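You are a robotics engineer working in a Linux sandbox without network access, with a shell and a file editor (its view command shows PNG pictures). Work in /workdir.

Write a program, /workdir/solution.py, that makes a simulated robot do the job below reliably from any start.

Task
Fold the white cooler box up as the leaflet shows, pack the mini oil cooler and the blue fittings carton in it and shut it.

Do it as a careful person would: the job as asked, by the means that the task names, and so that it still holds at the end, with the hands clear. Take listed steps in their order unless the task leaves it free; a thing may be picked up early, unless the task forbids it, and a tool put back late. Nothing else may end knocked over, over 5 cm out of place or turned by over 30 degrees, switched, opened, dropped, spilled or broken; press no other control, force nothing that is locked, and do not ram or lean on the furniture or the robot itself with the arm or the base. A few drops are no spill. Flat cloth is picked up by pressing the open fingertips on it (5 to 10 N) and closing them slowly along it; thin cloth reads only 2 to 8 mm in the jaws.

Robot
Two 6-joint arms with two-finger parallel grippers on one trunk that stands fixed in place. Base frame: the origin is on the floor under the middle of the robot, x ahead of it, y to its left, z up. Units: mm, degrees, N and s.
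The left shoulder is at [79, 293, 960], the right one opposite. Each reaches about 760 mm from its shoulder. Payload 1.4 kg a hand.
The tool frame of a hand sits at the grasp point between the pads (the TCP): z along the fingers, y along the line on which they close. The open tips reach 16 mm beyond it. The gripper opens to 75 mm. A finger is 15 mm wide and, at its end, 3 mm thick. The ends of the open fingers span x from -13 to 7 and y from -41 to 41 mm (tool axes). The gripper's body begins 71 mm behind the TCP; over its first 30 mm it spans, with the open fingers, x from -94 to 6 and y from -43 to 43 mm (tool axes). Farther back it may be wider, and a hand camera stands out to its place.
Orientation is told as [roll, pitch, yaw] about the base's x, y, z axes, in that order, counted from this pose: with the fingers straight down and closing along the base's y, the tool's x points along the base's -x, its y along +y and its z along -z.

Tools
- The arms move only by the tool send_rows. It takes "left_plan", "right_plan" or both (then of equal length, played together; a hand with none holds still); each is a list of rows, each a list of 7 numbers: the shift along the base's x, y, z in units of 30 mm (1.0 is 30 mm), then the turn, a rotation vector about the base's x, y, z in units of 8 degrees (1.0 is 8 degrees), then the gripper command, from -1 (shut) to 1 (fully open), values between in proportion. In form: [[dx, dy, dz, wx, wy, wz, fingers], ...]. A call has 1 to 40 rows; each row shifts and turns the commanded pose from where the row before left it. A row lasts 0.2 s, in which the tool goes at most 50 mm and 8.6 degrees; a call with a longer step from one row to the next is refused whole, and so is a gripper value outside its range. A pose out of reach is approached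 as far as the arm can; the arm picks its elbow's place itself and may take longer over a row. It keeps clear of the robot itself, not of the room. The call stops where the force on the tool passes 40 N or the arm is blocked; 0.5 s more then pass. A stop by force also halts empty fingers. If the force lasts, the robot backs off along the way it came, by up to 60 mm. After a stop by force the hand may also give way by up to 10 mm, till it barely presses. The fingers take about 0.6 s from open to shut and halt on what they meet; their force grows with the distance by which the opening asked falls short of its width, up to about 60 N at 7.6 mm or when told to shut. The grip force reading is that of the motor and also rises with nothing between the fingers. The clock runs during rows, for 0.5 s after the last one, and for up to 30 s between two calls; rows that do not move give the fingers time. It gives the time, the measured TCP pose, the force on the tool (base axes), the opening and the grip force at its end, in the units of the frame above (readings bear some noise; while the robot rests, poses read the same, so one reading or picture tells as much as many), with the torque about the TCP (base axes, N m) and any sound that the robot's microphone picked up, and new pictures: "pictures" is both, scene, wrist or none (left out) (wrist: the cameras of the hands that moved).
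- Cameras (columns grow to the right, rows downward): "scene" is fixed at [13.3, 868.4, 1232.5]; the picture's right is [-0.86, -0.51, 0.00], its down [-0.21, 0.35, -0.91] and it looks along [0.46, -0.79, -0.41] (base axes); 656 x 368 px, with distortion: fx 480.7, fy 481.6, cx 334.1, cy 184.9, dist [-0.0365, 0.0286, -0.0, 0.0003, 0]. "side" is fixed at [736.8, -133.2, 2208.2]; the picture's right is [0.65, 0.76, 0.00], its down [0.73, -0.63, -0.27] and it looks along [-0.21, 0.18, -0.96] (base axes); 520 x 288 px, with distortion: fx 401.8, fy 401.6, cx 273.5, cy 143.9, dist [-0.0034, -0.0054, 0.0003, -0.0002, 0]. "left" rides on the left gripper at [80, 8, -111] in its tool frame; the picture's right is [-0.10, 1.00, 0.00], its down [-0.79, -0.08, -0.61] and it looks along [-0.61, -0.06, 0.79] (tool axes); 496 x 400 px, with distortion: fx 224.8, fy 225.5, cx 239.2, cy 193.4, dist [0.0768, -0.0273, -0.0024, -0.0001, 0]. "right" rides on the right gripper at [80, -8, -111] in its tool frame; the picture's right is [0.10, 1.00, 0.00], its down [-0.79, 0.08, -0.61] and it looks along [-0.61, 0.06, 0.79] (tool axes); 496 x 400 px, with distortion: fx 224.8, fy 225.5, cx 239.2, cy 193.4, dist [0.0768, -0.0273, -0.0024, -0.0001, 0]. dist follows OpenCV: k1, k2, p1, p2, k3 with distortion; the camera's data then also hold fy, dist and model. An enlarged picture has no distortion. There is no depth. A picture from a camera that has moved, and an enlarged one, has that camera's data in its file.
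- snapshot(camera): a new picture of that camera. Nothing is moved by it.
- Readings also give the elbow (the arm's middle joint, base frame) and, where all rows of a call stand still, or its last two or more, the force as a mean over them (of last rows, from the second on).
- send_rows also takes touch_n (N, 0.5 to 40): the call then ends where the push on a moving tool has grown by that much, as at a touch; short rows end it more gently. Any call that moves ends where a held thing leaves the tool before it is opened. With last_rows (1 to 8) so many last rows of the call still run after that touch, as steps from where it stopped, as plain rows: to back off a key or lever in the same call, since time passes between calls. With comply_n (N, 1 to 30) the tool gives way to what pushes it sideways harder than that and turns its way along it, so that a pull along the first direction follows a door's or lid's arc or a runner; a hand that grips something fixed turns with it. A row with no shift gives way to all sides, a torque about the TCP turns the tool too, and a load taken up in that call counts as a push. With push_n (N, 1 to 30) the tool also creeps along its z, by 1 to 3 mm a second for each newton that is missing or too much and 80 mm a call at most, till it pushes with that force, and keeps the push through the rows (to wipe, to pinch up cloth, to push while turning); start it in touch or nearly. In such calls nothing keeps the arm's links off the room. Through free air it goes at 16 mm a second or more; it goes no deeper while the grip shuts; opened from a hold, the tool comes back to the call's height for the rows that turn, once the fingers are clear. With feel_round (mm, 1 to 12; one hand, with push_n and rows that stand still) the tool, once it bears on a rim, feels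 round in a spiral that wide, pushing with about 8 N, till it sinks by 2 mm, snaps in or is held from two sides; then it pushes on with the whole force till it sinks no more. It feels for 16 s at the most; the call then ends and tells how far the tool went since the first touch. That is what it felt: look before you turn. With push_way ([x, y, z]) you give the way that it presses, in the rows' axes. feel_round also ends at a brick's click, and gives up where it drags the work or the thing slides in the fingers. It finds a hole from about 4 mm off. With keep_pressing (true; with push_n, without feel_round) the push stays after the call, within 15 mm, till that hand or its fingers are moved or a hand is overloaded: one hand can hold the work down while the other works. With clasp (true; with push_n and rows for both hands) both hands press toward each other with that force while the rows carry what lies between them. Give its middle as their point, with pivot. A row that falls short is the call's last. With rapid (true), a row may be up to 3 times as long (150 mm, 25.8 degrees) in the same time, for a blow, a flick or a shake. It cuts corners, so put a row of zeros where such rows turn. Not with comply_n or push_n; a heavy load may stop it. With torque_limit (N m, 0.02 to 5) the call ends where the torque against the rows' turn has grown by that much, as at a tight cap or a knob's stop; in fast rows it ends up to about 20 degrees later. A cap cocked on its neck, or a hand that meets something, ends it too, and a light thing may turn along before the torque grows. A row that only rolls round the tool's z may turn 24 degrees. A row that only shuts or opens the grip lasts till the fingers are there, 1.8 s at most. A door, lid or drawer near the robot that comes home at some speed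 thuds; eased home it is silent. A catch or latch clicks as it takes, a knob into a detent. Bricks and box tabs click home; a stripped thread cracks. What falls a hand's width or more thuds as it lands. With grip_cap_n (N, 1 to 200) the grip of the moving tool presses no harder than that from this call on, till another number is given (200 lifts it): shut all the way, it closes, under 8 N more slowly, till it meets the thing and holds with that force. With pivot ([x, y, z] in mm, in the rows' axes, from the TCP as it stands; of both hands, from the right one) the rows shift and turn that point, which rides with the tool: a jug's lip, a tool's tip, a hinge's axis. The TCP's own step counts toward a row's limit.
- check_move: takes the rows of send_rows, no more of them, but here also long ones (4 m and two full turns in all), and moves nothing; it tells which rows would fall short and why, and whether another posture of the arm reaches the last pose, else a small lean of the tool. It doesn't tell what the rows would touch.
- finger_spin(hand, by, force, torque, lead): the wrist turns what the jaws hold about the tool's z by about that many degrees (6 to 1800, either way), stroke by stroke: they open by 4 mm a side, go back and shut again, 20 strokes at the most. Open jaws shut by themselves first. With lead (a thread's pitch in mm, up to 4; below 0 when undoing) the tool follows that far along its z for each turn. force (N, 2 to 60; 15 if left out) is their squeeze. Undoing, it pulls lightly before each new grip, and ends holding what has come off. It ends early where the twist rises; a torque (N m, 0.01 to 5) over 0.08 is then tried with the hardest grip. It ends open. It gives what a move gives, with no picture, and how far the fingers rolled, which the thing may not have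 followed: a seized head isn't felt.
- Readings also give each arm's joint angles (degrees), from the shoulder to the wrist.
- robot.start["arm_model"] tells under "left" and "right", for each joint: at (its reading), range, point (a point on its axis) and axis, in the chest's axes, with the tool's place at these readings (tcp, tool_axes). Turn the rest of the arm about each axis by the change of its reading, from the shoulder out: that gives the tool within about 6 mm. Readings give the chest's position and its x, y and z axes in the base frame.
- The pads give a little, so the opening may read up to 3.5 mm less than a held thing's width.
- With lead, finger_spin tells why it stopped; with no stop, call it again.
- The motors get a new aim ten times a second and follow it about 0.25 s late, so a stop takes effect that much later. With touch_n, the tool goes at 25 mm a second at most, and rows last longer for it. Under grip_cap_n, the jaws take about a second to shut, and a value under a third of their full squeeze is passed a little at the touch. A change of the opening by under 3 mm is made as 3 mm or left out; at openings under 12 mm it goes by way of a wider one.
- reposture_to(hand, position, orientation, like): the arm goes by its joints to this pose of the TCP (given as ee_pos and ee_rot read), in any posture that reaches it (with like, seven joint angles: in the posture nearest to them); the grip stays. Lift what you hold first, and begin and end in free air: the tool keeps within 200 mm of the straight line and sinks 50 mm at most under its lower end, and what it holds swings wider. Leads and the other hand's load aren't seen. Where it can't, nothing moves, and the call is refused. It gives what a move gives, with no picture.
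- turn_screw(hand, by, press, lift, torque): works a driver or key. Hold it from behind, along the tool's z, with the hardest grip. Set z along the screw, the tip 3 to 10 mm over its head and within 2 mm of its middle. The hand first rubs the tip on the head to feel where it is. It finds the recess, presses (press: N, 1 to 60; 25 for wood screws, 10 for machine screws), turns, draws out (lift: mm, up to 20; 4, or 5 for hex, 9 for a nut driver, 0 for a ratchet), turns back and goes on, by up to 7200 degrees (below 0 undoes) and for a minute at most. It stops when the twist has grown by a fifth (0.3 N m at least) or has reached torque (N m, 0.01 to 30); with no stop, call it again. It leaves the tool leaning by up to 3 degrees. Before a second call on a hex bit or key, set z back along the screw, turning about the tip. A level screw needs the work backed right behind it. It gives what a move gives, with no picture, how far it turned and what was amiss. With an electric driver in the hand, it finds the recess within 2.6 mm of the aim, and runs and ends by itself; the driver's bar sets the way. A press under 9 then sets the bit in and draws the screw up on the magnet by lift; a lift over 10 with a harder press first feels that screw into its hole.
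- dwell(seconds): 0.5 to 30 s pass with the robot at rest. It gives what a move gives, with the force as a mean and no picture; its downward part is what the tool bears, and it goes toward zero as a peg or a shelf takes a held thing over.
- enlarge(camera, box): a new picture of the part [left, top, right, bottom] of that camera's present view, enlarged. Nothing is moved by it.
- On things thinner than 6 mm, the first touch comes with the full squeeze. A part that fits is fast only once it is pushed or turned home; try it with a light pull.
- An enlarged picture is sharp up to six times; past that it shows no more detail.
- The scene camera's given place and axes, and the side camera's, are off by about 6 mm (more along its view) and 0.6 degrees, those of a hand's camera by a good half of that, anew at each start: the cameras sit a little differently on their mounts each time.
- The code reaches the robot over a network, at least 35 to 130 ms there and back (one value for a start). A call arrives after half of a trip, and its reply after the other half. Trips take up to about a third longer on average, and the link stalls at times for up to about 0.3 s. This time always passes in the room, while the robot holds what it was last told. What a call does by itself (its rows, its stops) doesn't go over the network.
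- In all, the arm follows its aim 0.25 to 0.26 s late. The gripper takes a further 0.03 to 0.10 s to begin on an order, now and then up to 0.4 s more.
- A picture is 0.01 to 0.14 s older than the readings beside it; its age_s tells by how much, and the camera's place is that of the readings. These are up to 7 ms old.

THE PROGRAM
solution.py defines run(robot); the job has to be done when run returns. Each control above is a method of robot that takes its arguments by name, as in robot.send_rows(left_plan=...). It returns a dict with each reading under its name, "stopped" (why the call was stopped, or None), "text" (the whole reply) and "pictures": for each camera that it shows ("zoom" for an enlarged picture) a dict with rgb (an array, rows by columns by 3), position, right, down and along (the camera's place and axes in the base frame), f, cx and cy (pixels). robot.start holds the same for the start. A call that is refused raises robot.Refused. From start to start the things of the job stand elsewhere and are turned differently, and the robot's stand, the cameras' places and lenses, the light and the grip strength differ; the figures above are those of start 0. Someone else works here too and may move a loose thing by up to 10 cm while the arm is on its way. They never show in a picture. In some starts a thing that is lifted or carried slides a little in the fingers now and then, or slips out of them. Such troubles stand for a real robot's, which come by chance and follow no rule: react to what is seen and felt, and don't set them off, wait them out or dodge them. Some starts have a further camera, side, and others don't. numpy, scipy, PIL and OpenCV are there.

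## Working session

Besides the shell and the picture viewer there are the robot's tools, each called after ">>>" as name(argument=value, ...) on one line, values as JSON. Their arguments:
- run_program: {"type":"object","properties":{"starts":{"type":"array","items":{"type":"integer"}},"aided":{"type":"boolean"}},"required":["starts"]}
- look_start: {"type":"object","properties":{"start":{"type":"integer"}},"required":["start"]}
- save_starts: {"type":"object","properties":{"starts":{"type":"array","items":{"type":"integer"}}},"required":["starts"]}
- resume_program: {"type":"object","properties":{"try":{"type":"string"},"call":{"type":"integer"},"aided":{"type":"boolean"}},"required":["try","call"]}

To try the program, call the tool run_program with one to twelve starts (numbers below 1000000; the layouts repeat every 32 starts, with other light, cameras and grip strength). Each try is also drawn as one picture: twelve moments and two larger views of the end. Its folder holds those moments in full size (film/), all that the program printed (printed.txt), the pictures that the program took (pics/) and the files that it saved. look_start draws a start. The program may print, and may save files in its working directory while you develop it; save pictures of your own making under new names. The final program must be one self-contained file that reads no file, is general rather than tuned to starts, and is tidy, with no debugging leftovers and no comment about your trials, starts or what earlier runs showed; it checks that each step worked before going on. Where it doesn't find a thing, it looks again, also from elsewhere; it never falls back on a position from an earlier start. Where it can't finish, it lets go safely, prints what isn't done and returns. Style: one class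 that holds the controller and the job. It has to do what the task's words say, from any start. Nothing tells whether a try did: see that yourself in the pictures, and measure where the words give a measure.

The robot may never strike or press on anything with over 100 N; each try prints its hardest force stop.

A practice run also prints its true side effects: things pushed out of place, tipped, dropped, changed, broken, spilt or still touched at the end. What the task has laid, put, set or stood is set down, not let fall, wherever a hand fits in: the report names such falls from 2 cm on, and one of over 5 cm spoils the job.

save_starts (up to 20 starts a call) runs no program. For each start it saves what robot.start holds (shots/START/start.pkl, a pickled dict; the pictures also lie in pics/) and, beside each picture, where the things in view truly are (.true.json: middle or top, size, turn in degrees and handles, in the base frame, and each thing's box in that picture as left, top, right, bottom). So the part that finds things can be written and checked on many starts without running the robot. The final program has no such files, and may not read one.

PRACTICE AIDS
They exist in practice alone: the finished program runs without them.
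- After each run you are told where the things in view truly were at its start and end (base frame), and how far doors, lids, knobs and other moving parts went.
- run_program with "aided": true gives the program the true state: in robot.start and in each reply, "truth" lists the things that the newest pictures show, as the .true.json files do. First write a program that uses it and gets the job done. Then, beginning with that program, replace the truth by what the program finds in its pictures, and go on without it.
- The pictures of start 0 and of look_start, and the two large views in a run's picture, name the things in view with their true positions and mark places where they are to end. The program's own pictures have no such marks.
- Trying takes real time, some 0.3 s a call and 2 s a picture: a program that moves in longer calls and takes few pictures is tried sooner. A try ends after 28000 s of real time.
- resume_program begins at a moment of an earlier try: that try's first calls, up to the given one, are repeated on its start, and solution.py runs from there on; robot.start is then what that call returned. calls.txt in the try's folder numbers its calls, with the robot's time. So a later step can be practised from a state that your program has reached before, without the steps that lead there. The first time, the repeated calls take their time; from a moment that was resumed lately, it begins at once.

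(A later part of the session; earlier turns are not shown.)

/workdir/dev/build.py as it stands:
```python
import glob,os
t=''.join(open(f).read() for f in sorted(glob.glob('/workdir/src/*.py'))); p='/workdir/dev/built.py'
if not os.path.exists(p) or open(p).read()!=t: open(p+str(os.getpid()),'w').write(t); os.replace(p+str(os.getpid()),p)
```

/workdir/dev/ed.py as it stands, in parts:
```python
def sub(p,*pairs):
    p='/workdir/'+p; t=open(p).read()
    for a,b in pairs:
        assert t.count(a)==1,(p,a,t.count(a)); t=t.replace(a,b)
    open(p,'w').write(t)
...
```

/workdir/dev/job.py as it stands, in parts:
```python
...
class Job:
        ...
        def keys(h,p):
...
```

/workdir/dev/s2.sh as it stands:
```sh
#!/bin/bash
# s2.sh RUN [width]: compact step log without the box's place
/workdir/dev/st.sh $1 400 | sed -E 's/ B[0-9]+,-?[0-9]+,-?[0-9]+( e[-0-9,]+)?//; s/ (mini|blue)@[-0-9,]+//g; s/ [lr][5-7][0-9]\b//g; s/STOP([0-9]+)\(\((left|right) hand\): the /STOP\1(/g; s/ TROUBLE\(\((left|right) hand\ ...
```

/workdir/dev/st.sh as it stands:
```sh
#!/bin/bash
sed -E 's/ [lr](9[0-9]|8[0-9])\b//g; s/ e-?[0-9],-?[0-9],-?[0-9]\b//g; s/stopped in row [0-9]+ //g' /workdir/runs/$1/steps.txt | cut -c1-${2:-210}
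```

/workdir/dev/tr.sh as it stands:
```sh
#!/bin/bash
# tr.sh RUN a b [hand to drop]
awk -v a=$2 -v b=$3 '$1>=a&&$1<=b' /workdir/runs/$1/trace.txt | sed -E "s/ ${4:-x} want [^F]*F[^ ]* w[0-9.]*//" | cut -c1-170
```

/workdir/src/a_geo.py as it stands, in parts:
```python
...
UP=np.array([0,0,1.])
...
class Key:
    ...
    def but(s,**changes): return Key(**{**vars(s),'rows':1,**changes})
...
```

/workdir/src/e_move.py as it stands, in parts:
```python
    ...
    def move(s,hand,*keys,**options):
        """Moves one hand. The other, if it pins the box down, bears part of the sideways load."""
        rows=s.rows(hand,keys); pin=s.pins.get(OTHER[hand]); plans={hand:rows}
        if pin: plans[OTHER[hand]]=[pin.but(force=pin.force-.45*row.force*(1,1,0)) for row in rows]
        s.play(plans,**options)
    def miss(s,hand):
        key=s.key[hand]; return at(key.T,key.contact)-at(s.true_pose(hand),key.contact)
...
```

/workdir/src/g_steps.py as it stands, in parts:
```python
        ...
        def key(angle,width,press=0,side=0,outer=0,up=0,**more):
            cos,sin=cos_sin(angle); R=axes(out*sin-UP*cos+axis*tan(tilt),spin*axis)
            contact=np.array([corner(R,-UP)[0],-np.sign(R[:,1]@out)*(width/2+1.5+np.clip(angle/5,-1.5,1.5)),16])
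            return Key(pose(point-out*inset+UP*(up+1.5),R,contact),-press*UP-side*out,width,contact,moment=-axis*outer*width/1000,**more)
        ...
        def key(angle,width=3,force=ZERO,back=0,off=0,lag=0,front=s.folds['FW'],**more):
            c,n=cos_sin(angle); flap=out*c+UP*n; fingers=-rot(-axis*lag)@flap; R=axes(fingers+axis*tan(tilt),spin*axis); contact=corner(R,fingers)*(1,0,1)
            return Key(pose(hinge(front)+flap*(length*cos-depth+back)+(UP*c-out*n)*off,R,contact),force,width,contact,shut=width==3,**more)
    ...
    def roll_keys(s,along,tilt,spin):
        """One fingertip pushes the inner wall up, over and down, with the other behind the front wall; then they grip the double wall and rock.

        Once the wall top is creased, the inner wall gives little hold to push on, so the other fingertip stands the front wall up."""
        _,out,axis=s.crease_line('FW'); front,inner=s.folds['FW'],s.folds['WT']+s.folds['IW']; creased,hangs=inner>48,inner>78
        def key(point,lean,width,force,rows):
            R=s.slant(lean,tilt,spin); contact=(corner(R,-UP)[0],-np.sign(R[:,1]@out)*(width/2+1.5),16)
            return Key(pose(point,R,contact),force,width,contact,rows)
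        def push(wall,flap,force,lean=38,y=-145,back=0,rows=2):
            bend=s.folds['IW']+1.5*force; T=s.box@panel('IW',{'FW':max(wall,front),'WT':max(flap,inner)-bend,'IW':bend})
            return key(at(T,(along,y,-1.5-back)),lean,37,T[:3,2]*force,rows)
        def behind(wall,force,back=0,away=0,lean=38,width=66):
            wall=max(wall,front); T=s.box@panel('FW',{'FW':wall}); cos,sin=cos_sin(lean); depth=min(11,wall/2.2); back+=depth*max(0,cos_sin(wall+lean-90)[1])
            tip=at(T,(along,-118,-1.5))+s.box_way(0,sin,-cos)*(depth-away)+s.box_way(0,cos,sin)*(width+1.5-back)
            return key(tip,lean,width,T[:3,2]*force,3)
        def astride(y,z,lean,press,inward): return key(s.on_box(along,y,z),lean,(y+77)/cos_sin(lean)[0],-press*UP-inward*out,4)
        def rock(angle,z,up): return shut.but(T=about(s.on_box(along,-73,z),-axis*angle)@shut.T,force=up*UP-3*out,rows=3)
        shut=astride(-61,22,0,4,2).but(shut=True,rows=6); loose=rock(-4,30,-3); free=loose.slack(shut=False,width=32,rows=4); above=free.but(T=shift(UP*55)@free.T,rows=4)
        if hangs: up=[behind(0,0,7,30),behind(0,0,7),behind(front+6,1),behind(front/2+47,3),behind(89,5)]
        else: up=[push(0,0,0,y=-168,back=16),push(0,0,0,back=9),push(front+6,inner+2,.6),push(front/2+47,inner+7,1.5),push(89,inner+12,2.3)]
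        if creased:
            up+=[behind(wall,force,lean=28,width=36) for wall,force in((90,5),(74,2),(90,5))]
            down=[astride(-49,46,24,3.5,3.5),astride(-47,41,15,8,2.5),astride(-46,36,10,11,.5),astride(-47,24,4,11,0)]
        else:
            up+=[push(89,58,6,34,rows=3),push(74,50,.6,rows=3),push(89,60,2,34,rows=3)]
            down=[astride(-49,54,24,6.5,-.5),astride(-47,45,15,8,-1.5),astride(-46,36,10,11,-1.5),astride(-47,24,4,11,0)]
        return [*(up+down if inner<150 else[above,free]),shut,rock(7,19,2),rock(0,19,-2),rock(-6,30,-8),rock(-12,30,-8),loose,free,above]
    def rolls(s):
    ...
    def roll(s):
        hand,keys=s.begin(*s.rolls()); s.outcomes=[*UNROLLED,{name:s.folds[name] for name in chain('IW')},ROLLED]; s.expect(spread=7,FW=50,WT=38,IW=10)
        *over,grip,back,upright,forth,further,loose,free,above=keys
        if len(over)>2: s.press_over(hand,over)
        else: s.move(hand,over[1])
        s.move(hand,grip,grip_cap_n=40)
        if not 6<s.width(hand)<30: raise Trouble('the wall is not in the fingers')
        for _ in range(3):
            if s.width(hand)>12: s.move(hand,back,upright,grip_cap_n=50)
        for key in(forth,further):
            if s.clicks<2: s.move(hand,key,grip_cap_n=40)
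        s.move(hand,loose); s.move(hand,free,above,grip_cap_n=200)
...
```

```bash
cd /workdir; dev/tr.sh 090_start36 276 365 l | cut -c1-150; grep -n "fold_front" -A22 src/h_job.py | cut -c1-260 | head -60; cat src/a_geo.py | grep -n "HINGE\b\|PANEL\|SIZE" | head
```

```text
276 t540 r want 20,-146,111 at 19,-144,111 F1,-0,0 w37.2 |  B351,35,9 t0
279 t542 |  B351,35,9 t0
280 t543 |  B351,35,9 t0
281 t544 |  B351,35,9 t0
282 t546 |  B351,34,9 t0
283 t547 r want 20,-146,67 at 19,-147,68 F1,-1,-0 w37.2 |  B351,34,9 t0
284 t548 r want 20,-146,67 at 19,-145,66 F2,1,-0 w37.2 |  B351,34,9 t0
286 t549 r want 20,-146,67 at 21,-146,65 F1,0,0 w37.2 |  B351,34,9 t0
287 t550 r want 20,-146,67 at 19,-145,67 F2,-1,-0 w37.2 |  B351,34,9 t0
288 t551 r want 20,-130,49 at 22,-130,50 F-0,1,-0 w37.2 |  B351,34,9 t0
289 t552 r want 20,-115,58 at 21,-115,57 F-0,1,0 w37.2 | FW46 B351,34,9 t0
290 t553 r want 20,-89,70 at 21,-90,69 F-0,1,1 w37.2 | FW66 WT8 IW24 B351,34,9 t0
291 t554 r want 20,-59,70 at 20,-62,68 F-0,1,-0 w37.2 | FW88 WT10 IW26 LF89 RF89 B351,34,9 t0
292 t556 r want 20,-52,64 at 19,-53,62 F2,3,-5 w37.2 | FW91 WT18 IW38 LF90 RF92 B351,34,9 t0
293 t558 r want 20,-49,54 at 19,-52,58 F1,1,-8 w30.5 | WT21 IW45 B351,34,9 t0
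294 t559 r want 20,-47,45 at 19,-50,50 F2,-1,-9 w30.8 | WT32 IW60 RF93 B351,34,9 t0
295 t560 r want 20,-46,36 at 20,-51,41 F1,0,-12 w30.8 | WT42 RS83 IW77 B351,34,9 t0
296 t562 r want 20,-47,24 at 17,-44,9 F2,-3,-1 w29.0 | FW89 WT38 RS86 IW112 LF90 RF90 B351,34,9 t0
297 t564 r want 20,-61,22 at 18,-58,6 F-1,-1,3 w8.5 | FW91 WT56 RS87 IW123 B351,34,9 t0
298 t566 r want 20,-62,21 at 18,-57,6 F1,6,0 w9.0 | WT59 IW120 B351,34,9 t0
299 t568 r want 20,-63,20 at 20,-57,12 F4,7,-3 w9.8 | BW4 B353,34,10 t4
300 t569 r want 20,-62,21 at 20,-56,8 F-2,0,2 w8.8 | BW1 B353,35,10 t1
301 t572 r want 20,-62,76 at 21,-59,77 F-0,-0,1 w33.0 | FW52 WT32 RS85 IW69 LF88 RF87 B352,35,9 t0
302 t574 r want 20,-62,109 at 21,-59,108 F-0,-1,1 w33.0 |  B353,35,9 t0
303 t576 r want -65,-198,239 at -61,-196,242 F-2,-1,-0 w74.8 |  B353,35,9 t0
308 t592 r want -70,-199,239 at -70,-199,239 F-2,1,-1 w74.8 |  B353,35,9 t0
311 t598 r want -55,-201,239 at -56,-201,238 F-2,-0,-1 w74.8 |  B353,35,9 t0
314 t602 r want 9,-242,288 at 9,-242,285 F-0,0,0 w74.8 |  B353,35,9 t0
317 t607 r want -25,-327,228 at -25,-327,228 F-2,0,-1 w74.8 |  B353,35,9 t0
320 t616 r want -0,-65,108 at -1,-64,106 F-1,-1,-1 w65.8 |  B353,35,9 t0
323 t619 |  B353,35,9 t0
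324 t620 |  B353,35,9 t0
325 t621 |  B353,35,9 t0
326 t623 |  B353,35,9 t0
327 t624 r want -0,-65,88 at -2,-64,88 F0,0,-1 w65.8 |  B353,35,9 t0
328 t625 r want -0,-65,88 at -2,-66,88 F1,1,-1 w65.8 |  B353,35,9 t0
329 t626 r want -0,-65,88 at -1,-66,87 F2,0,0 w65.8 |  B353,35,9 t0
331 t628 r want -0,-65,88 at -1,-65,88 F1,0,-1 w65.8 |  B353,35,9 t0
332 t629 r want -0,-65,88 at 0,-64,89 F-1,-1,0 w65.8 |  B353,35,9 t0
333 t630 r want -0,-46,65 at -0,-48,64 F0,-0,-0 w65.8 |  B353,35,9 t0
334 t632 r want -0,-38,71 at -0,-39,72 F0,0,2 w65.8 | FW55 B353,35,9 t0
335 t633 r want -0,-29,74 at -0,-27,78 F0,2,0 w66.0 | FW76 B353,35,9 t0
336 t634 r want -0,-19,75 at -1,-18,79 F1,4,0 w66.0 | FW91 LF91 RF92 B353,35,9 t0
337 t635 r want 0,-39,52 at -0,-37,55 F1,4,0 w36.5 | LF92 B352,35,9 t0
338 t637 r want -0,-49,46 at -2,-46,48 F-0,1,-0 w31.0 | FW84 WT34 IW76 LF89 RF89 B353,35,9 t0
339 t638 r want -0,-47,41 at -5,-45,39 F-0,1,-3 w31.0 | FW82 WT37 RS86 IW88 B352,35,9 t0
340 t640 r want -0,-46,36 at -9,-50,25 F-2,-3,-2 w31.0 | FW87 LS89 WT44 RS89 IW106 B352,35,9 t0
341 t641 r want -0,-47,24 at -20,-56,7 F0,-1,-2 w31.0 | FW90 WT49 IW118 B352,35,9 t0
342 t643 r want -0,-61,22 at -18,-59,7 F1,-3,6 w8.5 | WT58 IW122 B353,35,9 t0
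343 t645 r want 0,-62,21 at -19,-58,6 F2,4,1 w8.8 | WT59 IW120 B353,35,9 t0
344 t646 r want -0,-63,20 at -19,-58,10 F4,7,-5 w10.0 | BW2 B353,35,10 t2
345 t648 r want -0,-62,21 at -17,-58,8 F-1,1,3 w8.8 | BW1 B353,36,10 t1
346 t650 r want -0,-62,76 at -0,-58,80 F-0,-1,1 w31.5 | FW52 WT33 RS85 IW70 LF88 RF87 B353,36,10 t0
347 t652 r want -0,-62,107 at -0,-58,109 F1,-0,0 w31.5 |  B354,36,10 t0
348 t655 r want -70,-199,239 at -69,-197,241 F-1,0,1 w75.0 |  B354,36,10 t0
353 t670 r want -74,-199,239 at -72,-198,242 F-0,-1,0 w75.0 |  B354,36,10 t0
356 t677 r want -59,-202,239 at -59,-203,240 F-2,-1,-1 w75.0 |  B354,36,10 t0
359 t682 r want 5,-243,288 at 5,-244,285 F1,-0,1 w75.0 |  B354,36,10 t0
362 t687 r want -31,-328,228 at -30,-328,227 F-3,0,-1 w75.0 |  B354,36,10 t0
365 t697 r want -20,-65,106 at -23,-64,103 F-2,0,1 w66.0 |  B354,36,10 t0
111:    def fold_front(s):
112-        """The wall top has to give before the inner wall does: only then do the two spring down into the slots."""
113-        wall,inner=s.folds['FW'],s.folds['WT']+s.folds['IW']
114-        if wall<75: s.clicks=0
115-        if wall+inner<min(18,11+3*s.tried['hoist']): s.nip('WT')
116-        elif wall<30 and inner<50: s.tried['hoist']+=1; s.hoist()
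117-        elif wall>80 and inner>165 and s.seated<2: s.seat()
118-        else: s.seated=0; s.roll()
119-    def pack(s,name):
120-        berth=s.box@BERTH[name]
121-        try: s.shift(name,berth)
122-        except NoRoom:
123-            if s.boxed(name): s.drag(name,(berth-s.goods[name])[:3,3]*(1,1,0))
124-            else: s.park(name)
125-    def boxed(s,name): return s.folds['FW']>80 and(abs(at(inv(s.box),s.goods[name][:3,3])[:2])<(90,70)).all()
126-    def packed(s,name):
127-        """Whether one of the goods lies within the walls, with room for the lid's flaps round it."""
128-        outline=outline_of(name,inv(s.box)@s.goods[name])
129-        return s.folds['FW']>80 and(abs(outline[:,:2]-(0,3))<(80,56)).all()
130-    def stow(s,name): s.until('pack the '+name,partial(s.packed,name),partial(s.pack,name))
131-    def close(s):
132-        """The goods may have slid to where the lid's wings are to go, so they are looked at first."""
133-        s.missing.update(SIZE); s.review()
--
147:        s.until('lock the front wall',s.is_locked,s.fold_front,FOR_FRONT,tries=14)
148-        for name in SIZE: s.stow(name)
149-        s.bring(FOR_WINGS)
150-        for name,least in(('RW',87),('LW',87),('TK',42)): s.stand(name,least,FOR_WINGS)
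151-        s.bring(FOR_LID)
152-        s.until('shut the lid',lambda:s.lid()>150,s.close,FOR_LID)
153-        if s.lid()<174: raise Unfinished('keep the lid down')
154-def run(robot):
155-    job=Job(robot)
156-    try: job.work()
157-    except Unfinished as what: job.let_go(); print('Not done: could not',what)
158-    except robot.Refused as why: job.anchor(*HANDS); job.let_go(); print('Not done: the box is not shut, as a call was refused:',why)
197:HINGE={'RS':(None,(91.5,0),(1,0)),'LS':(None,(-91.5,0),(-1,0)),
201:PANELS=[None,*HINGE]
213:PIECES=[(n,SHAPE[n],True) for n in PANELS]+[('IW',TAB,True),('IW',mirror(TAB),True),(None,SLOT,False),(None,mirror(SLOT),False)]
233:SIZE={COOLER:(140,48,26),CARTON:(80,34,26)}
238:def chain(name): return [] if name is None else chain(HINGE[name][0])+[name]
241:    _,point,out=HINGE[name]; out=np.r_[out,0.]; return np.r_[point,0.],out,cross(out,UP)
248:    point,_,axis=crease(name); return panel(HINGE[name][0],folds)@about(point,axis*folds.get(name,0))
255:RIM={n:rim(SHAPE[n],9) for n in PANELS}
256:CORNERS={n:rim(SHAPE[n],np.inf) for n in PANELS}
257:def cloud(folds,names=PANELS): return np.vstack([at(panel(n,folds),RIM[n]) for n in names])
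```

```bash
cd /workdir; cat src/e_move.py | cut -c1-260; grep -n "607\.\|606\.\|605\.\|60[0-9]\." runs/090_start36/calls.txt | head; sed -n 120,150p dev/dv.py | cut -c1-220
```

```text
    # ---- Moving the soft arms

    def anchor(s,*hands):
        """Takes the hands' commands up from where they are."""
        for hand in hands:
            s.commanded[hand]=tool_pose(s.last,hand); s.key[hand]=Key(s.true_pose(hand),width=s.width(hand))
    def command(s,hand,key):
        """The pose to command for the arm to come to rest at a key and exert its force."""
        q,before=s.joints_for(hand,key.T),s.joints_for(hand,s.key[hand].T)
        if q is None: raise Short('a pose is out of reach')
        if before is not None: s.lag[hand]=np.clip(s.lag[hand]+(q-before)/.15,-1,1)
        s.key[hand]=key; friction=s.trail[hand]*s.lag[hand]*ramp(norm(key.force),14,0)
        return fk(hand,np.clip(q+yielding(hand,q,key)+friction,JOINT_LOW+.4,JOINT_HIGH-.4))
    def play(s,plans,**options):
        """Takes each hand through its keys, one to a row where the rows' limits allow."""
        if any(s.joints_for(hand,key.T) is None for hand,keys in plans.items() for key in keys): raise Short('a pose is out of reach')
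        rows={hand:[] for hand in plans}; halfway=[]
        for i in range(max(map(len,plans.values()))):
            was=dict(s.commanded); s.commanded.update({hand:s.command(hand,keys[min(i,len(keys)-1)]) for hand,keys in plans.items()})
            steps={hand:row_between(was[hand],s.commanded[hand]) for hand in plans}; count=1+int(max(max(norm(step[:3])/1.64,norm(step[3:])/1.06) for step in steps.values()))
            halfway+=[{hand:blend(was[hand],s.commanded[hand],(j+.5)/count) for hand in plans} for j in range(count)]
            for hand,step in steps.items():
                fingers=-1 if s.key[hand].shut else np.clip(s.key[hand].width/37.5-1,-1,1); rows[hand]+=[[*(step/count).tolist(),float(fingers)]]*count
        for i in range(0,len(halfway),40):
            reply=s.call('send_rows',**{hand+'_plan':rows[hand][i:i+40] for hand in plans},**options)
            why=reply['stopped']; short=next((text for name,text in reply.items() if 'out of reach' in name),None)
            if why or short: s.anchor(*plans)
            if why and 'held thing' in why: s.load=None; raise Slipped(why)
            if why: raise Trouble(why)
            if short: s.commanded.update(halfway[i+int(re.findall(r'\d+',short)[0])-1]); raise Short('a row fell short')
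    def allows(s,hand,keys):
        """Whether the robot would let a hand go through these keys, even if they were a little nearer to its body."""
        joints=[s.joints_for(hand,key.T) for key in keys]
        if any(q is None for q in joints): return False
        joints=[q+yielding(hand,q,key) for q,key in zip(joints,keys)]; path=[np.linspace(b,a,1+int(abs(b-a).max()/45),endpoint=False)[::-1] for a,b in zip(joints[:1]+joints,joints)]
        poses=[s.commanded[hand],*(shift((-4,0,0))@fk(hand,q) for q in np.vstack(path))]; fingers=max(key.width for key in keys)/37.5-1
        rows=[[*row_between(*pair).tolist(),float(min(fingers,1))] for pair in zip(poses,poses[1:])]
        return not any('fall short' in name for name in s.robot.check_move(**{hand+'_plan':rows}))
    def rows(s,hand,keys,step=30):
        start,found=s.key[hand],[]
        for key in keys:
            distance,angle=apart(start.T,key.T); count=max(key.rows,int(np.ceil(max(distance/step,angle/7))))
            found+=[start.towards(key,(i+1)/count) for i in range(count)]; start=key
        return found
    def move(s,hand,*keys,**options):
        """Moves one hand. The other, if it pins the box down, bears part of the sideways load."""
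        rows=s.rows(hand,keys); pin=s.pins.get(OTHER[hand]); plans={hand:rows}
        if pin: plans[OTHER[hand]]=[pin.but(force=pin.force-.45*row.force*(1,1,0)) for row in rows]
        s.play(plans,**options)
    def miss(s,hand):
        key=s.key[hand]; return at(key.T,key.contact)-at(s.true_pose(hand),key.contact)
    def trim(s,hand):
        """Has the commands make up for half of what the joints fall short, and gives the other half."""
        half=(s.joints_for(hand,s.key[hand].T)-s.joints(hand))/2; s.commanded[hand]=fk(hand,ik(hand,s.commanded[hand])-half)
        return half
    def settle(s,hand,tolerance=1.5,tries=2):
        """Brings a hand to its key; what it misses is put down in equal parts to the joints' offsets and to their friction."""
        for _ in range(tries):
            if norm(s.miss(hand))<tolerance: return
            half,lag=s.trim(hand),s.lag[hand]; s.trail[hand]=np.clip(s.trail[hand]+half*lag,.3*FRICTION,1.8*FRICTION); s.lag[hand]=np.clip(lag+half/.05,-1,1)
            s.play({hand:[s.key[hand]]})
    def hover(s,hand,key):
        """A key above this one, clear of the box."""
        height=max(70,cloud(s.folds)[:,2].max()+27)+TABLE-at(key.T,TIP)[2]
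        return key.slack(T=raised(hand,key.T,max(height,0)))
    def rise(s):
        plans={}; s.pins={}
        for hand,key in s.key.items():
            above=s.hover(hand,key)
            if apart(above.T,key.T)[0]>3: plans[hand]=s.rows(hand,[key.slack(rows=2)]*bool(key.force.any())+[above])
        if plans: s.play(plans)
    def let_go(s):
        """Sets down what a hand carries, opens it, draws the fingers back along themselves and lifts both hands."""
        for hand in sorted(HANDS,key=lambda hand:hand in s.pins):
            key=s.key[hand]
            if hand==s.load and s.width(hand)>15:
                with suppress(Trouble): s.move(hand,key.slack(T=shift(UP*(TABLE+6-at(key.T,TIP)[2]))@key.T,shut=True),touch_n=6)
            if at(s.key[hand].T,TIP)[2]<TABLE+cloud(s.folds)[:,2].max()+25:
                key=s.key[hand].slack(shut=False,width=0 if hand in s.pins else min(75,s.width(hand)+12),rows=3)
                back=key.but(T=shift(UP*8)@key.T@shift((0,0,-25)),rows=3)
                with suppress(Trouble): s.play({hand:s.rows(hand,[key,back,s.hover(hand,back)])},grip_cap_n=200)
        s.load=None
        with suppress(Trouble): s.rise()
    def sweep(s,start,goal):
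        """The rows that take the joints straight from keys to others, and how much room the arms have on the way."""
        ends={h:[s.joints_for(h,keys.get(h,start[h]).T) for keys in(start,goal)] for h in HANDS}; count=1
        if any(q is None for pair in ends.values() for q in pair): raise Short('a pose is out of reach')
        while True:
            joints={h:np.linspace(*ends[h],count+1) for h in HANDS}; poses={h:[reckon(h,q,s.state[CAMERA[h]]) for q in joints[h]] for h in goal}
            if all(np.less(apart(*pair),(46,8)).all() for path in poses.values() for pair in zip(path,path[1:])): break
            count+=1+count//8
        plans={}
        for hand,path in poses.items():
            heights=np.array([at(T,TIP)[2] for T in path]); lifts=np.maximum(0,np.linspace(heights[0],heights[-1],count+1)-heights)
            plans[hand]=[goal[hand].but(T=shift(UP*lift)@T) for T,lift in zip(path[1:-1],lifts[1:])]+[goal[hand]]
        arms=[[spheres(h,joints[h][i+1],max(start[h].width,goal.get(h,start[h]).width)) for h in HANDS] for i in range(count)]
        return plans,min(min(gap(*pair),off_platform(np.vstack(pair))+10) for pair in arms)
    def goto(s,goal):
        """Goes through free air, by way of the parking places if the arms would meet."""
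        park={h:goal[h].but(T=PARK[h]) for h in goal}; best=(-np.inf,)
        for route in[[goal],*([{h:park[h]},{OTHER[h]:goal[OTHER[h]]},{h:goal[h]}] for h in goal if len(goal)>1),[park,goal]]:
            legs=[s.sweep({**s.key,**ChainMap(*route[:i][::-1])},leg) for i,leg in enumerate(route)]; room=min(room for _,room in legs)
            if room>best[0]+3: best=(room,legs)
            if room>6: break
        for plans,_ in best[1]: s.play(plans)
        for hand in goal: s.trail[hand]=(s.trail[hand]+FRICTION)/2; s.trim(hand)
346:346 602.3 s send_rows
347:347 602.4 s snapshot
348:348 602.6 s snapshot
349:349 607.4 s send_rows
350:350 607.5 s snapshot
351:351 607.7 s snapshot
    def bring(s,places):
        if s.depth==0 and s.index+1==s.skip:
            for p in places: s.tried[p]=0
        s.top(super().bring,places)
    def until(s,*a,**k): s.top(super().until,*a,**k)
    def route(s,places): r=super().route(places); s.say('>%s%s'%(fmt(r[1]),'+via'*(len(r[2])-1))); return r
    def save(s):
        s.flush(); pickle.dump(s.jl,open('jl.pkl','wb')); pickle.dump(s.views,open('views.pkl','wb')); pickle.dump(s.snaps,open('snaps.pkl','wb')); open('trace.txt','w').write('\n'.join(s.trace)+'\n')
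        open('steps.txt','w').write('\n'.join(t[3:] for t in s.trace if t.startswith('##'))+'\n')
def go(robot,resume=None,cls=Dev,**options):
    if resume and isinstance(resume[-1],str):
        import glob
        resume=[(f.split('/')[-2],n) for r in resume for f in glob.glob('/workdir/runs/%s_*/snaps.pkl'%r) for n,v in pickle.load(open(f,'rb')).items() if abs(v['last']['time']-robot.start['time'])<.3 and norm(np.subtract
    options['stop']=options.get('stop',999)+robot.start['time']
    s=cls(robot,resume); s.__dict__.update(options); out=sys.stdout; sys.stdout=open(os.devnull,'w')
    try: s.work(); s.say('DONE')
    except(Trouble,Unfinished) as e: s.say('UNFINISHED %r'%e)
    except Exception: s.say('CRASH'); s.trace.append('## '+traceback.format_exc())
    finally: last=s.line; s.save(); sys.stdout=out; print(last[-60:],'t%.0f real %.0f'%(s.last['time'],time.time()-s.t0))
```

```bash
cd /workdir; python3 - <<'E'
import sys; sys.path.insert(0,'dev')
from ed import *
sub('src/g_steps.py',
("        return [*(up+down if inner<150 else[above,free]),shut,rock(7,19,2),rock(0,19,-2),rock(-6,30,-8),rock(-12,30,-8),loose,free,above]",
 "        rocks=[rock(-6,30,-8),rock(-12,30,-8),*(rock(angle,36,-15) for angle in(-19,-26) if creased)]\n        return [*(up+down if inner<150 else[above,free]),shut,rock(7,19,2),rock(0,19,-2),*rocks,loose,free,above]"),
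("        *over,grip,back,upright,forth,further,loose,free,above=keys\n",
 "        first=[key.shut for key in keys].index(True); over,(grip,back,upright,*rocks,loose,free,above)=keys[:first],keys[first:]\n"),
("        s.move(hand,grip,grip_cap_n=40)\n        if not 6<",
 "        if s.miss(hand)[2]>9: s.move(hand,grip.but(force=2*UP,shut=False,width=24,rows=4))\n        s.move(hand,grip,grip_cap_n=40)\n        if not 6<"),
("for key in(forth,further):","for key in rocks:"))
E
python3 dev/build.py; sed -n 349,353p runs/090_start36/calls.txt; grep -h "want -\?[0-9]*,-47,24" runs/08[456]_*/trace.txt runs/090_*/trace.txt | sed -E 's/.*want (-?[0-9]+,-47,24 at [^ ]*).*\|(.*)B.*/\1 \2/' | head -40; cat solution.py
```

```text
349 607.4 s send_rows
350 607.5 s snapshot
351 607.7 s snapshot
352 615.9 s send_rows
353 616.0 s snapshot
0,-47,24 at -1,-44,16  IW49 
20,-47,24 at 16,-43,10  IW50 
0,-47,24 at -4,-52,3  FW88 WT75 IW90 
-0,-47,24 at 0,-44,16  IW45 RF91 
20,-47,24 at 18,-53,3  WT76 IW89 
0,-47,24 at 3,-44,13  IW51 RF90 
20,-47,24 at 18,-44,14  IW49 
20,-47,24 at 22,-44,23  IW38 
20,-47,24 at 21,-43,25  IW34 
20,-47,24 at 19,-43,14  IW48 
20,-47,24 at 18,-45,23  IW42 
20,-47,24 at 19,-46,23  IW44 WT98 FW88 
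20,-47,24 at 16,-46,15  IW50 
20,-47,24 at 17,-50,35  IW24 
-0,-47,24 at 0,-52,42  LF91 WT88 IW23 RF91 
20,-47,24 at 19,-52,42  LF90 FW78 WT88 IW24 RF91 
-20,-47,24 at -20,-53,42  LF90 WT87 IW24 RF91 
0,-47,24 at -2,-55,42  LF90 WT87 IW24 RF91 
-0,-47,24 at 3,-49,39  FW80 WT85 IW30 
-0,-47,24 at 0,-53,42  WT86 IW27 
20,-47,24 at 19,-52,41  IW28 
-20,-47,24 at -20,-51,38  FW83 WT86 IW33 
-20,-47,24 at -22,-53,41  LF92 FW77 WT82 IW34 RF90 
20,-47,24 at 20,-45,16  LF92 IW48 
20,-47,24 at 17,-44,9  FW89 WT38 RS86 IW112 LF90 RF90 
-0,-47,24 at -20,-56,7  FW90 WT49 IW118 
-20,-47,24 at -39,-55,9  FW90 WT50 IW116 
-0,-47,24 at -5,-51,4  IW110 
-0,-47,24 at 7,-48,3   
-20,-47,24 at -17,-47,4  IW110 
-20,-47,24 at -24,-51,4  IW112 
20,-47,24 at -7,-56,2  FW90 WT50 IW118 
-0,-47,24 at -12,-53,6  FW89 WT49 IW114 
20,-47,24 at 6,-54,3  WT49 IW115 
-20,-47,24 at -43,-57,5  FW90 WT52 IW118 
20,-47,24 at 18,-45,12  IW50 
20,-47,24 at 15,-47,15  LS90 FW88 WT97 IW53 RS90 
import sys; sys.path.insert(0,'/workdir/dev')
from e10 import *
def run(robot): go(robot,resume=['086','090'],cls=X,stop=20,rescue=False)
```

>>> resume_program(try="090_start36", call=349, aided=true)

```text
start 36: the program ran to its end; ended at 699 s after 54 calls; force stops 0; side effects: none; picture: runs/092_start36/film.png
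truly, at the start (base frame, mm): white cooler box middle [341.0, 77.0, 741.0], turned -64.0 degrees; mini oil cooler middle [477.0, -191.0, 753.0], turned 104.0 degrees; white cooler box inside top [342.0, 78.0, 743.0], turned -64.0 degrees; blue fittings carton middle [317.0, -184.0, 753.0], turned 137.0 degrees; white cooler box front wall middle [256.0, 35.0, 741.0], turned to -0.0 degrees (shut 90.0, open 0.0); white cooler box back wall middle [425.0, 118.0, 741.0], turned to -0.0 degrees (shut 90.0, open 0.0); white cooler box left side middle [291.0, 179.0, 741.0], turned to 0.0 degrees (shut 90.0, open 0.0); white cooler box wall top middle [233.0, 24.0, 741.0], turned to -0.0 degrees (shut 90.0, open 0.0); white cooler box right side middle [391.0, -26.0, 741.0], turned to 0.0 degrees (shut 90.0, open 0.0); white cooler box inner wall middle [210.0, 13.0, 741.0], turned to -0.0 degrees (shut 90.0, open 0.0); white cooler box left front ear middle [204.0, 137.0, 741.0], turned to -0.0 degrees (shut 90.0, open 0.0); white cooler box right front ear middle [304.0, -68.0, 741.0], turned to -0.0 degrees (shut 90.0, open 0.0); white cooler box left back ear middle [375.0, 220.0, 741.0], turned to 0.0 degrees (shut 90.0, open 0.0); white cooler box right back ear middle [475.0, 16.0, 741.0], turned to 0.0 degrees (shut 90.0, open 0.0); white cooler box lid middle [505.0, 157.0, 741.0], turned to -0.0 degrees (shut 90.0, open 0.0); white cooler box left lid wing middle [462.0, 252.0, 741.0], turned to 0.0 degrees (shut 90.0, open 0.0)
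truly, at the end (base frame, mm): white cooler box middle [355.0, 36.0, 742.0], turned 10.0 degrees; mini oil cooler middle [460.0, -252.0, 753.0], turned 0.0 degrees; white cooler box inside top [354.0, 38.0, 743.0], turned 10.0 degrees; blue fittings carton middle [311.0, -269.0, 753.0], turned -179.0 degrees; white cooler box right lid wing middle [423.0, 238.0, 742.0], turned to 0.2 degrees (shut 90.0, open 0.0); white cooler box lid flap middle [306.0, 300.0, 742.0], turned to 0.1 degrees (shut 90.0, open 0.0); white cooler box lid middle [321.0, 216.0, 742.0], turned to -0.2 degrees (shut 90.0, open 0.0); white cooler box right back ear middle [409.0, 117.0, 766.0], turned to 87.0 degrees (shut 90.0, open 0.0); white cooler box back wall middle [338.0, 129.0, 742.0], turned to 0.1 degrees (shut 90.0, open 0.0); white cooler box wall top middle [373.0, -62.0, 781.0], turned to 34.3 degrees (shut 90.0, open 0.0); white cooler box left lid wing middle [219.0, 200.0, 742.0], turned to 0.1 degrees (shut 90.0, open 0.0); white cooler box left back ear middle [276.0, 92.0, 765.0], turned to 87.3 degrees (shut 90.0, open 0.0); white cooler box inner wall middle [369.0, -42.0, 793.0], turned to 70.4 degrees (shut 90.0, open 0.0); white cooler box right side middle [447.0, 53.0, 764.0], turned to 85.1 degrees (shut 90.0, open 0.0); white cooler box front wall middle [370.0, -48.0, 759.0], turned to 52.3 degrees (shut 90.0, open 0.0); white cooler box left front ear middle [305.0, -44.0, 765.0], turned to 87.8 degrees (shut 90.0, open 0.0)
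truly, parts that move: white cooler box front wall turns from 90 (shut) to 0 (open) degrees: -0 at the start, -0.3 to 90.7 on the way, 52.3 at the end; white cooler box back wall turns from 90 (shut) to 0 (open) degrees: -0 at the start, -1.7 to 3.8 on the way, 0.1 at the end; white cooler box left side turns from 90 (shut) to 0 (open) degrees: 0 at the start, 0 to 149.2 on the way, 88.2 at the end; white cooler box wall top turns from 90 (shut) to 0 (open) degrees: -0 at the start, -0 to 61.5 on the way, 34.3 at the end; white cooler box right side turns from 90 (shut) to 0 (open) degrees: 0 at the start, -0.1 to 142 on the way, 85.1 at the end; white cooler box inner wall turns from 90 (shut) to 0 (open) degrees: -0 at the start, -0 to 123 on the way, 70.4 at the end; white cooler box left front ear turns from 90 (shut) to 0 (open) degrees: -0 at the start, -32 to 151.7 on the way, 87.8 at the end; white cooler box right front ear turns from 90 (shut) to 0 (open) degrees: -0 at the start, -12.2 to 151 on the way, 87.4 at the end
 UNFINISHED Unfinished('stop') t698 real 190
```

```bash
cd /workdir; dev/s2.sh 092_start36 220 | tail -3; dev/tr.sh 092_start36 330 356 | cut -c1-190
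```

```text
 >365,30,-55 >428,-20,-46 roll:R(0,0,-1) NOTALLOWED roll:R(20,0,-1) DECIDE(53,40,63) r0! [370 t698]
 UNFINISHED Unfinished('stop')
330 t631 l want 0,30,1 at -3,36,-2 F1,1,-15 w0.0 r want 20,-65,88 at 20,-66,90 F-1,-0,-0 w65.8 |  B353,35,9 t0
331 t632 r want 20,-65,88 at 18,-64,87 F2,1,0 w65.8 |  B353,35,9 t0
332 t632 r want 20,-65,88 at 21,-64,88 F-1,-0,2 w65.8 |  B353,35,9 t0
334 t635 l want -0,30,1 at -3,36,-2 F0,1,-16 w0.0 r want 20,-65,88 at 23,-65,89 F0,-1,1 w65.8 |  B353,35,9 t0
335 t636 r want 20,-65,88 at 20,-64,89 F-2,-0,1 w65.8 |  B353,35,9 t0
336 t637 l want -0,30,1 at -3,36,-2 F2,-0,-15 w0.0 r want 20,-46,65 at 17,-47,65 F-1,-0,-1 w65.8 |  B353,35,9 t0
337 t638 l want -0,30,1 at -4,35,-2 F1,0,-16 w0.0 r want 20,-38,71 at 17,-38,70 F1,0,1 w65.8 | FW55 B353,35,9 t0
338 t639 l want -0,30,1 at -3,34,-1 F0,0,-16 w0.0 r want 20,-29,74 at 18,-28,75 F1,1,2 w66.0 | FW73 B353,35,9 t0
339 t640 l want -0,30,1 at -4,33,-1 F1,-1,-16 w0.0 r want 20,-19,75 at 17,-17,76 F-0,4,1 w66.0 | FW91 LF90 RF92 B353,35,9 t0
340 t642 l want -0,30,1 at -4,34,-1 F1,-3,-19 w0.0 r want 20,-39,52 at 17,-36,53 F2,4,1 w36.5 | LF92 B353,35,9 t0
341 t643 l want -0,30,1 at -3,34,-1 F1,-1,-18 w0.0 r want 20,-49,46 at 17,-44,47 F0,2,-1 w30.8 | FW86 WT35 IW75 LF89 RF89 B353,35,9 t0
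342 t645 l want -0,30,1 at -3,35,-1 F0,1,-16 w0.0 r want 20,-47,41 at 16,-43,34 F1,1,-3 w31.0 | FW85 WT39 RS86 IW91 B353,35,9 t0
343 t646 l want -0,30,1 at -4,34,-1 F1,-2,-17 w0.0 r want 20,-46,36 at 16,-50,17 F2,-0,-2 w31.0 | FW88 WT47 RS88 IW109 B353,35,9 t0
344 t648 l want -0,30,1 at -3,34,-1 F0,-1,-17 w0.0 r want 20,-47,24 at 15,-50,3 F2,-0,-2 w31.0 | IW112 B353,35,9 t0
345 t649 l want -0,30,1 at -4,34,-2 F1,-1,-16 w0.0 r want 20,-61,22 at 16,-54,15 F1,-2,1 w23.0 | WT44 IW114 B353,35,9 t0
346 t651 l want -0,30,1 at -3,34,-1 F2,-0,-17 w0.0 r want 20,-61,22 at 16,-57,14 F-0,-1,-0 w8.2 | FW91 WT57 IW122 B353,35,10 t0
347 t652 l want -0,30,1 at -3,34,-1 F1,-1,-17 w0.0 r want 20,-62,21 at 16,-57,13 F4,5,-4 w9.0 | WT59 IW120 B353,35,10 t0
348 t654 l want -0,30,1 at -2,34,-1 F2,-4,-21 w0.0 r want 20,-63,20 at 17,-57,15 F1,7,-3 w10.5 | BW1 B353,35,10 t1
349 t656 l want -0,30,1 at -2,35,-1 F1,-2,-15 w0.0 r want 20,-66,19 at 18,-58,9 F1,9,-11 w14.5 | BW0 B354,36,10 t0
350 t658 l want -0,30,1 at -2,35,-1 F1,-3,-17 w0.0 r want 20,-68,18 at 18,-59,8 F2,10,-11 w18.5 |  B354,37,10 t0
351 t659 l want -0,30,1 at -2,35,-1 F2,-5,-18 w0.0 r want 20,-62,21 at 19,-54,14 F-2,1,1 w9.0 | WT60 IW120 B354,37,10 t0
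352 t662 l want -0,30,1 at -1,36,-1 F1,-2,-18 w0.0 r want 20,-62,76 at 19,-59,77 F1,0,0 w31.8 | FW52 WT34 RS85 IW70 LF88 RF87 B354,37,10 t0
353 t664 l want -0,30,109 at -0,32,109 F1,0,2 w0.0 r want 20,-62,109 at 19,-58,109 F-0,-0,1 w31.8 |  B355,36,10 t0
354 t666 l want -15,137,239 at -14,137,237 F1,-0,-0 w75.0 r want -70,-198,239 at -69,-198,241 F-1,-0,-0 w75.0 |  B355,36,10 t0
```

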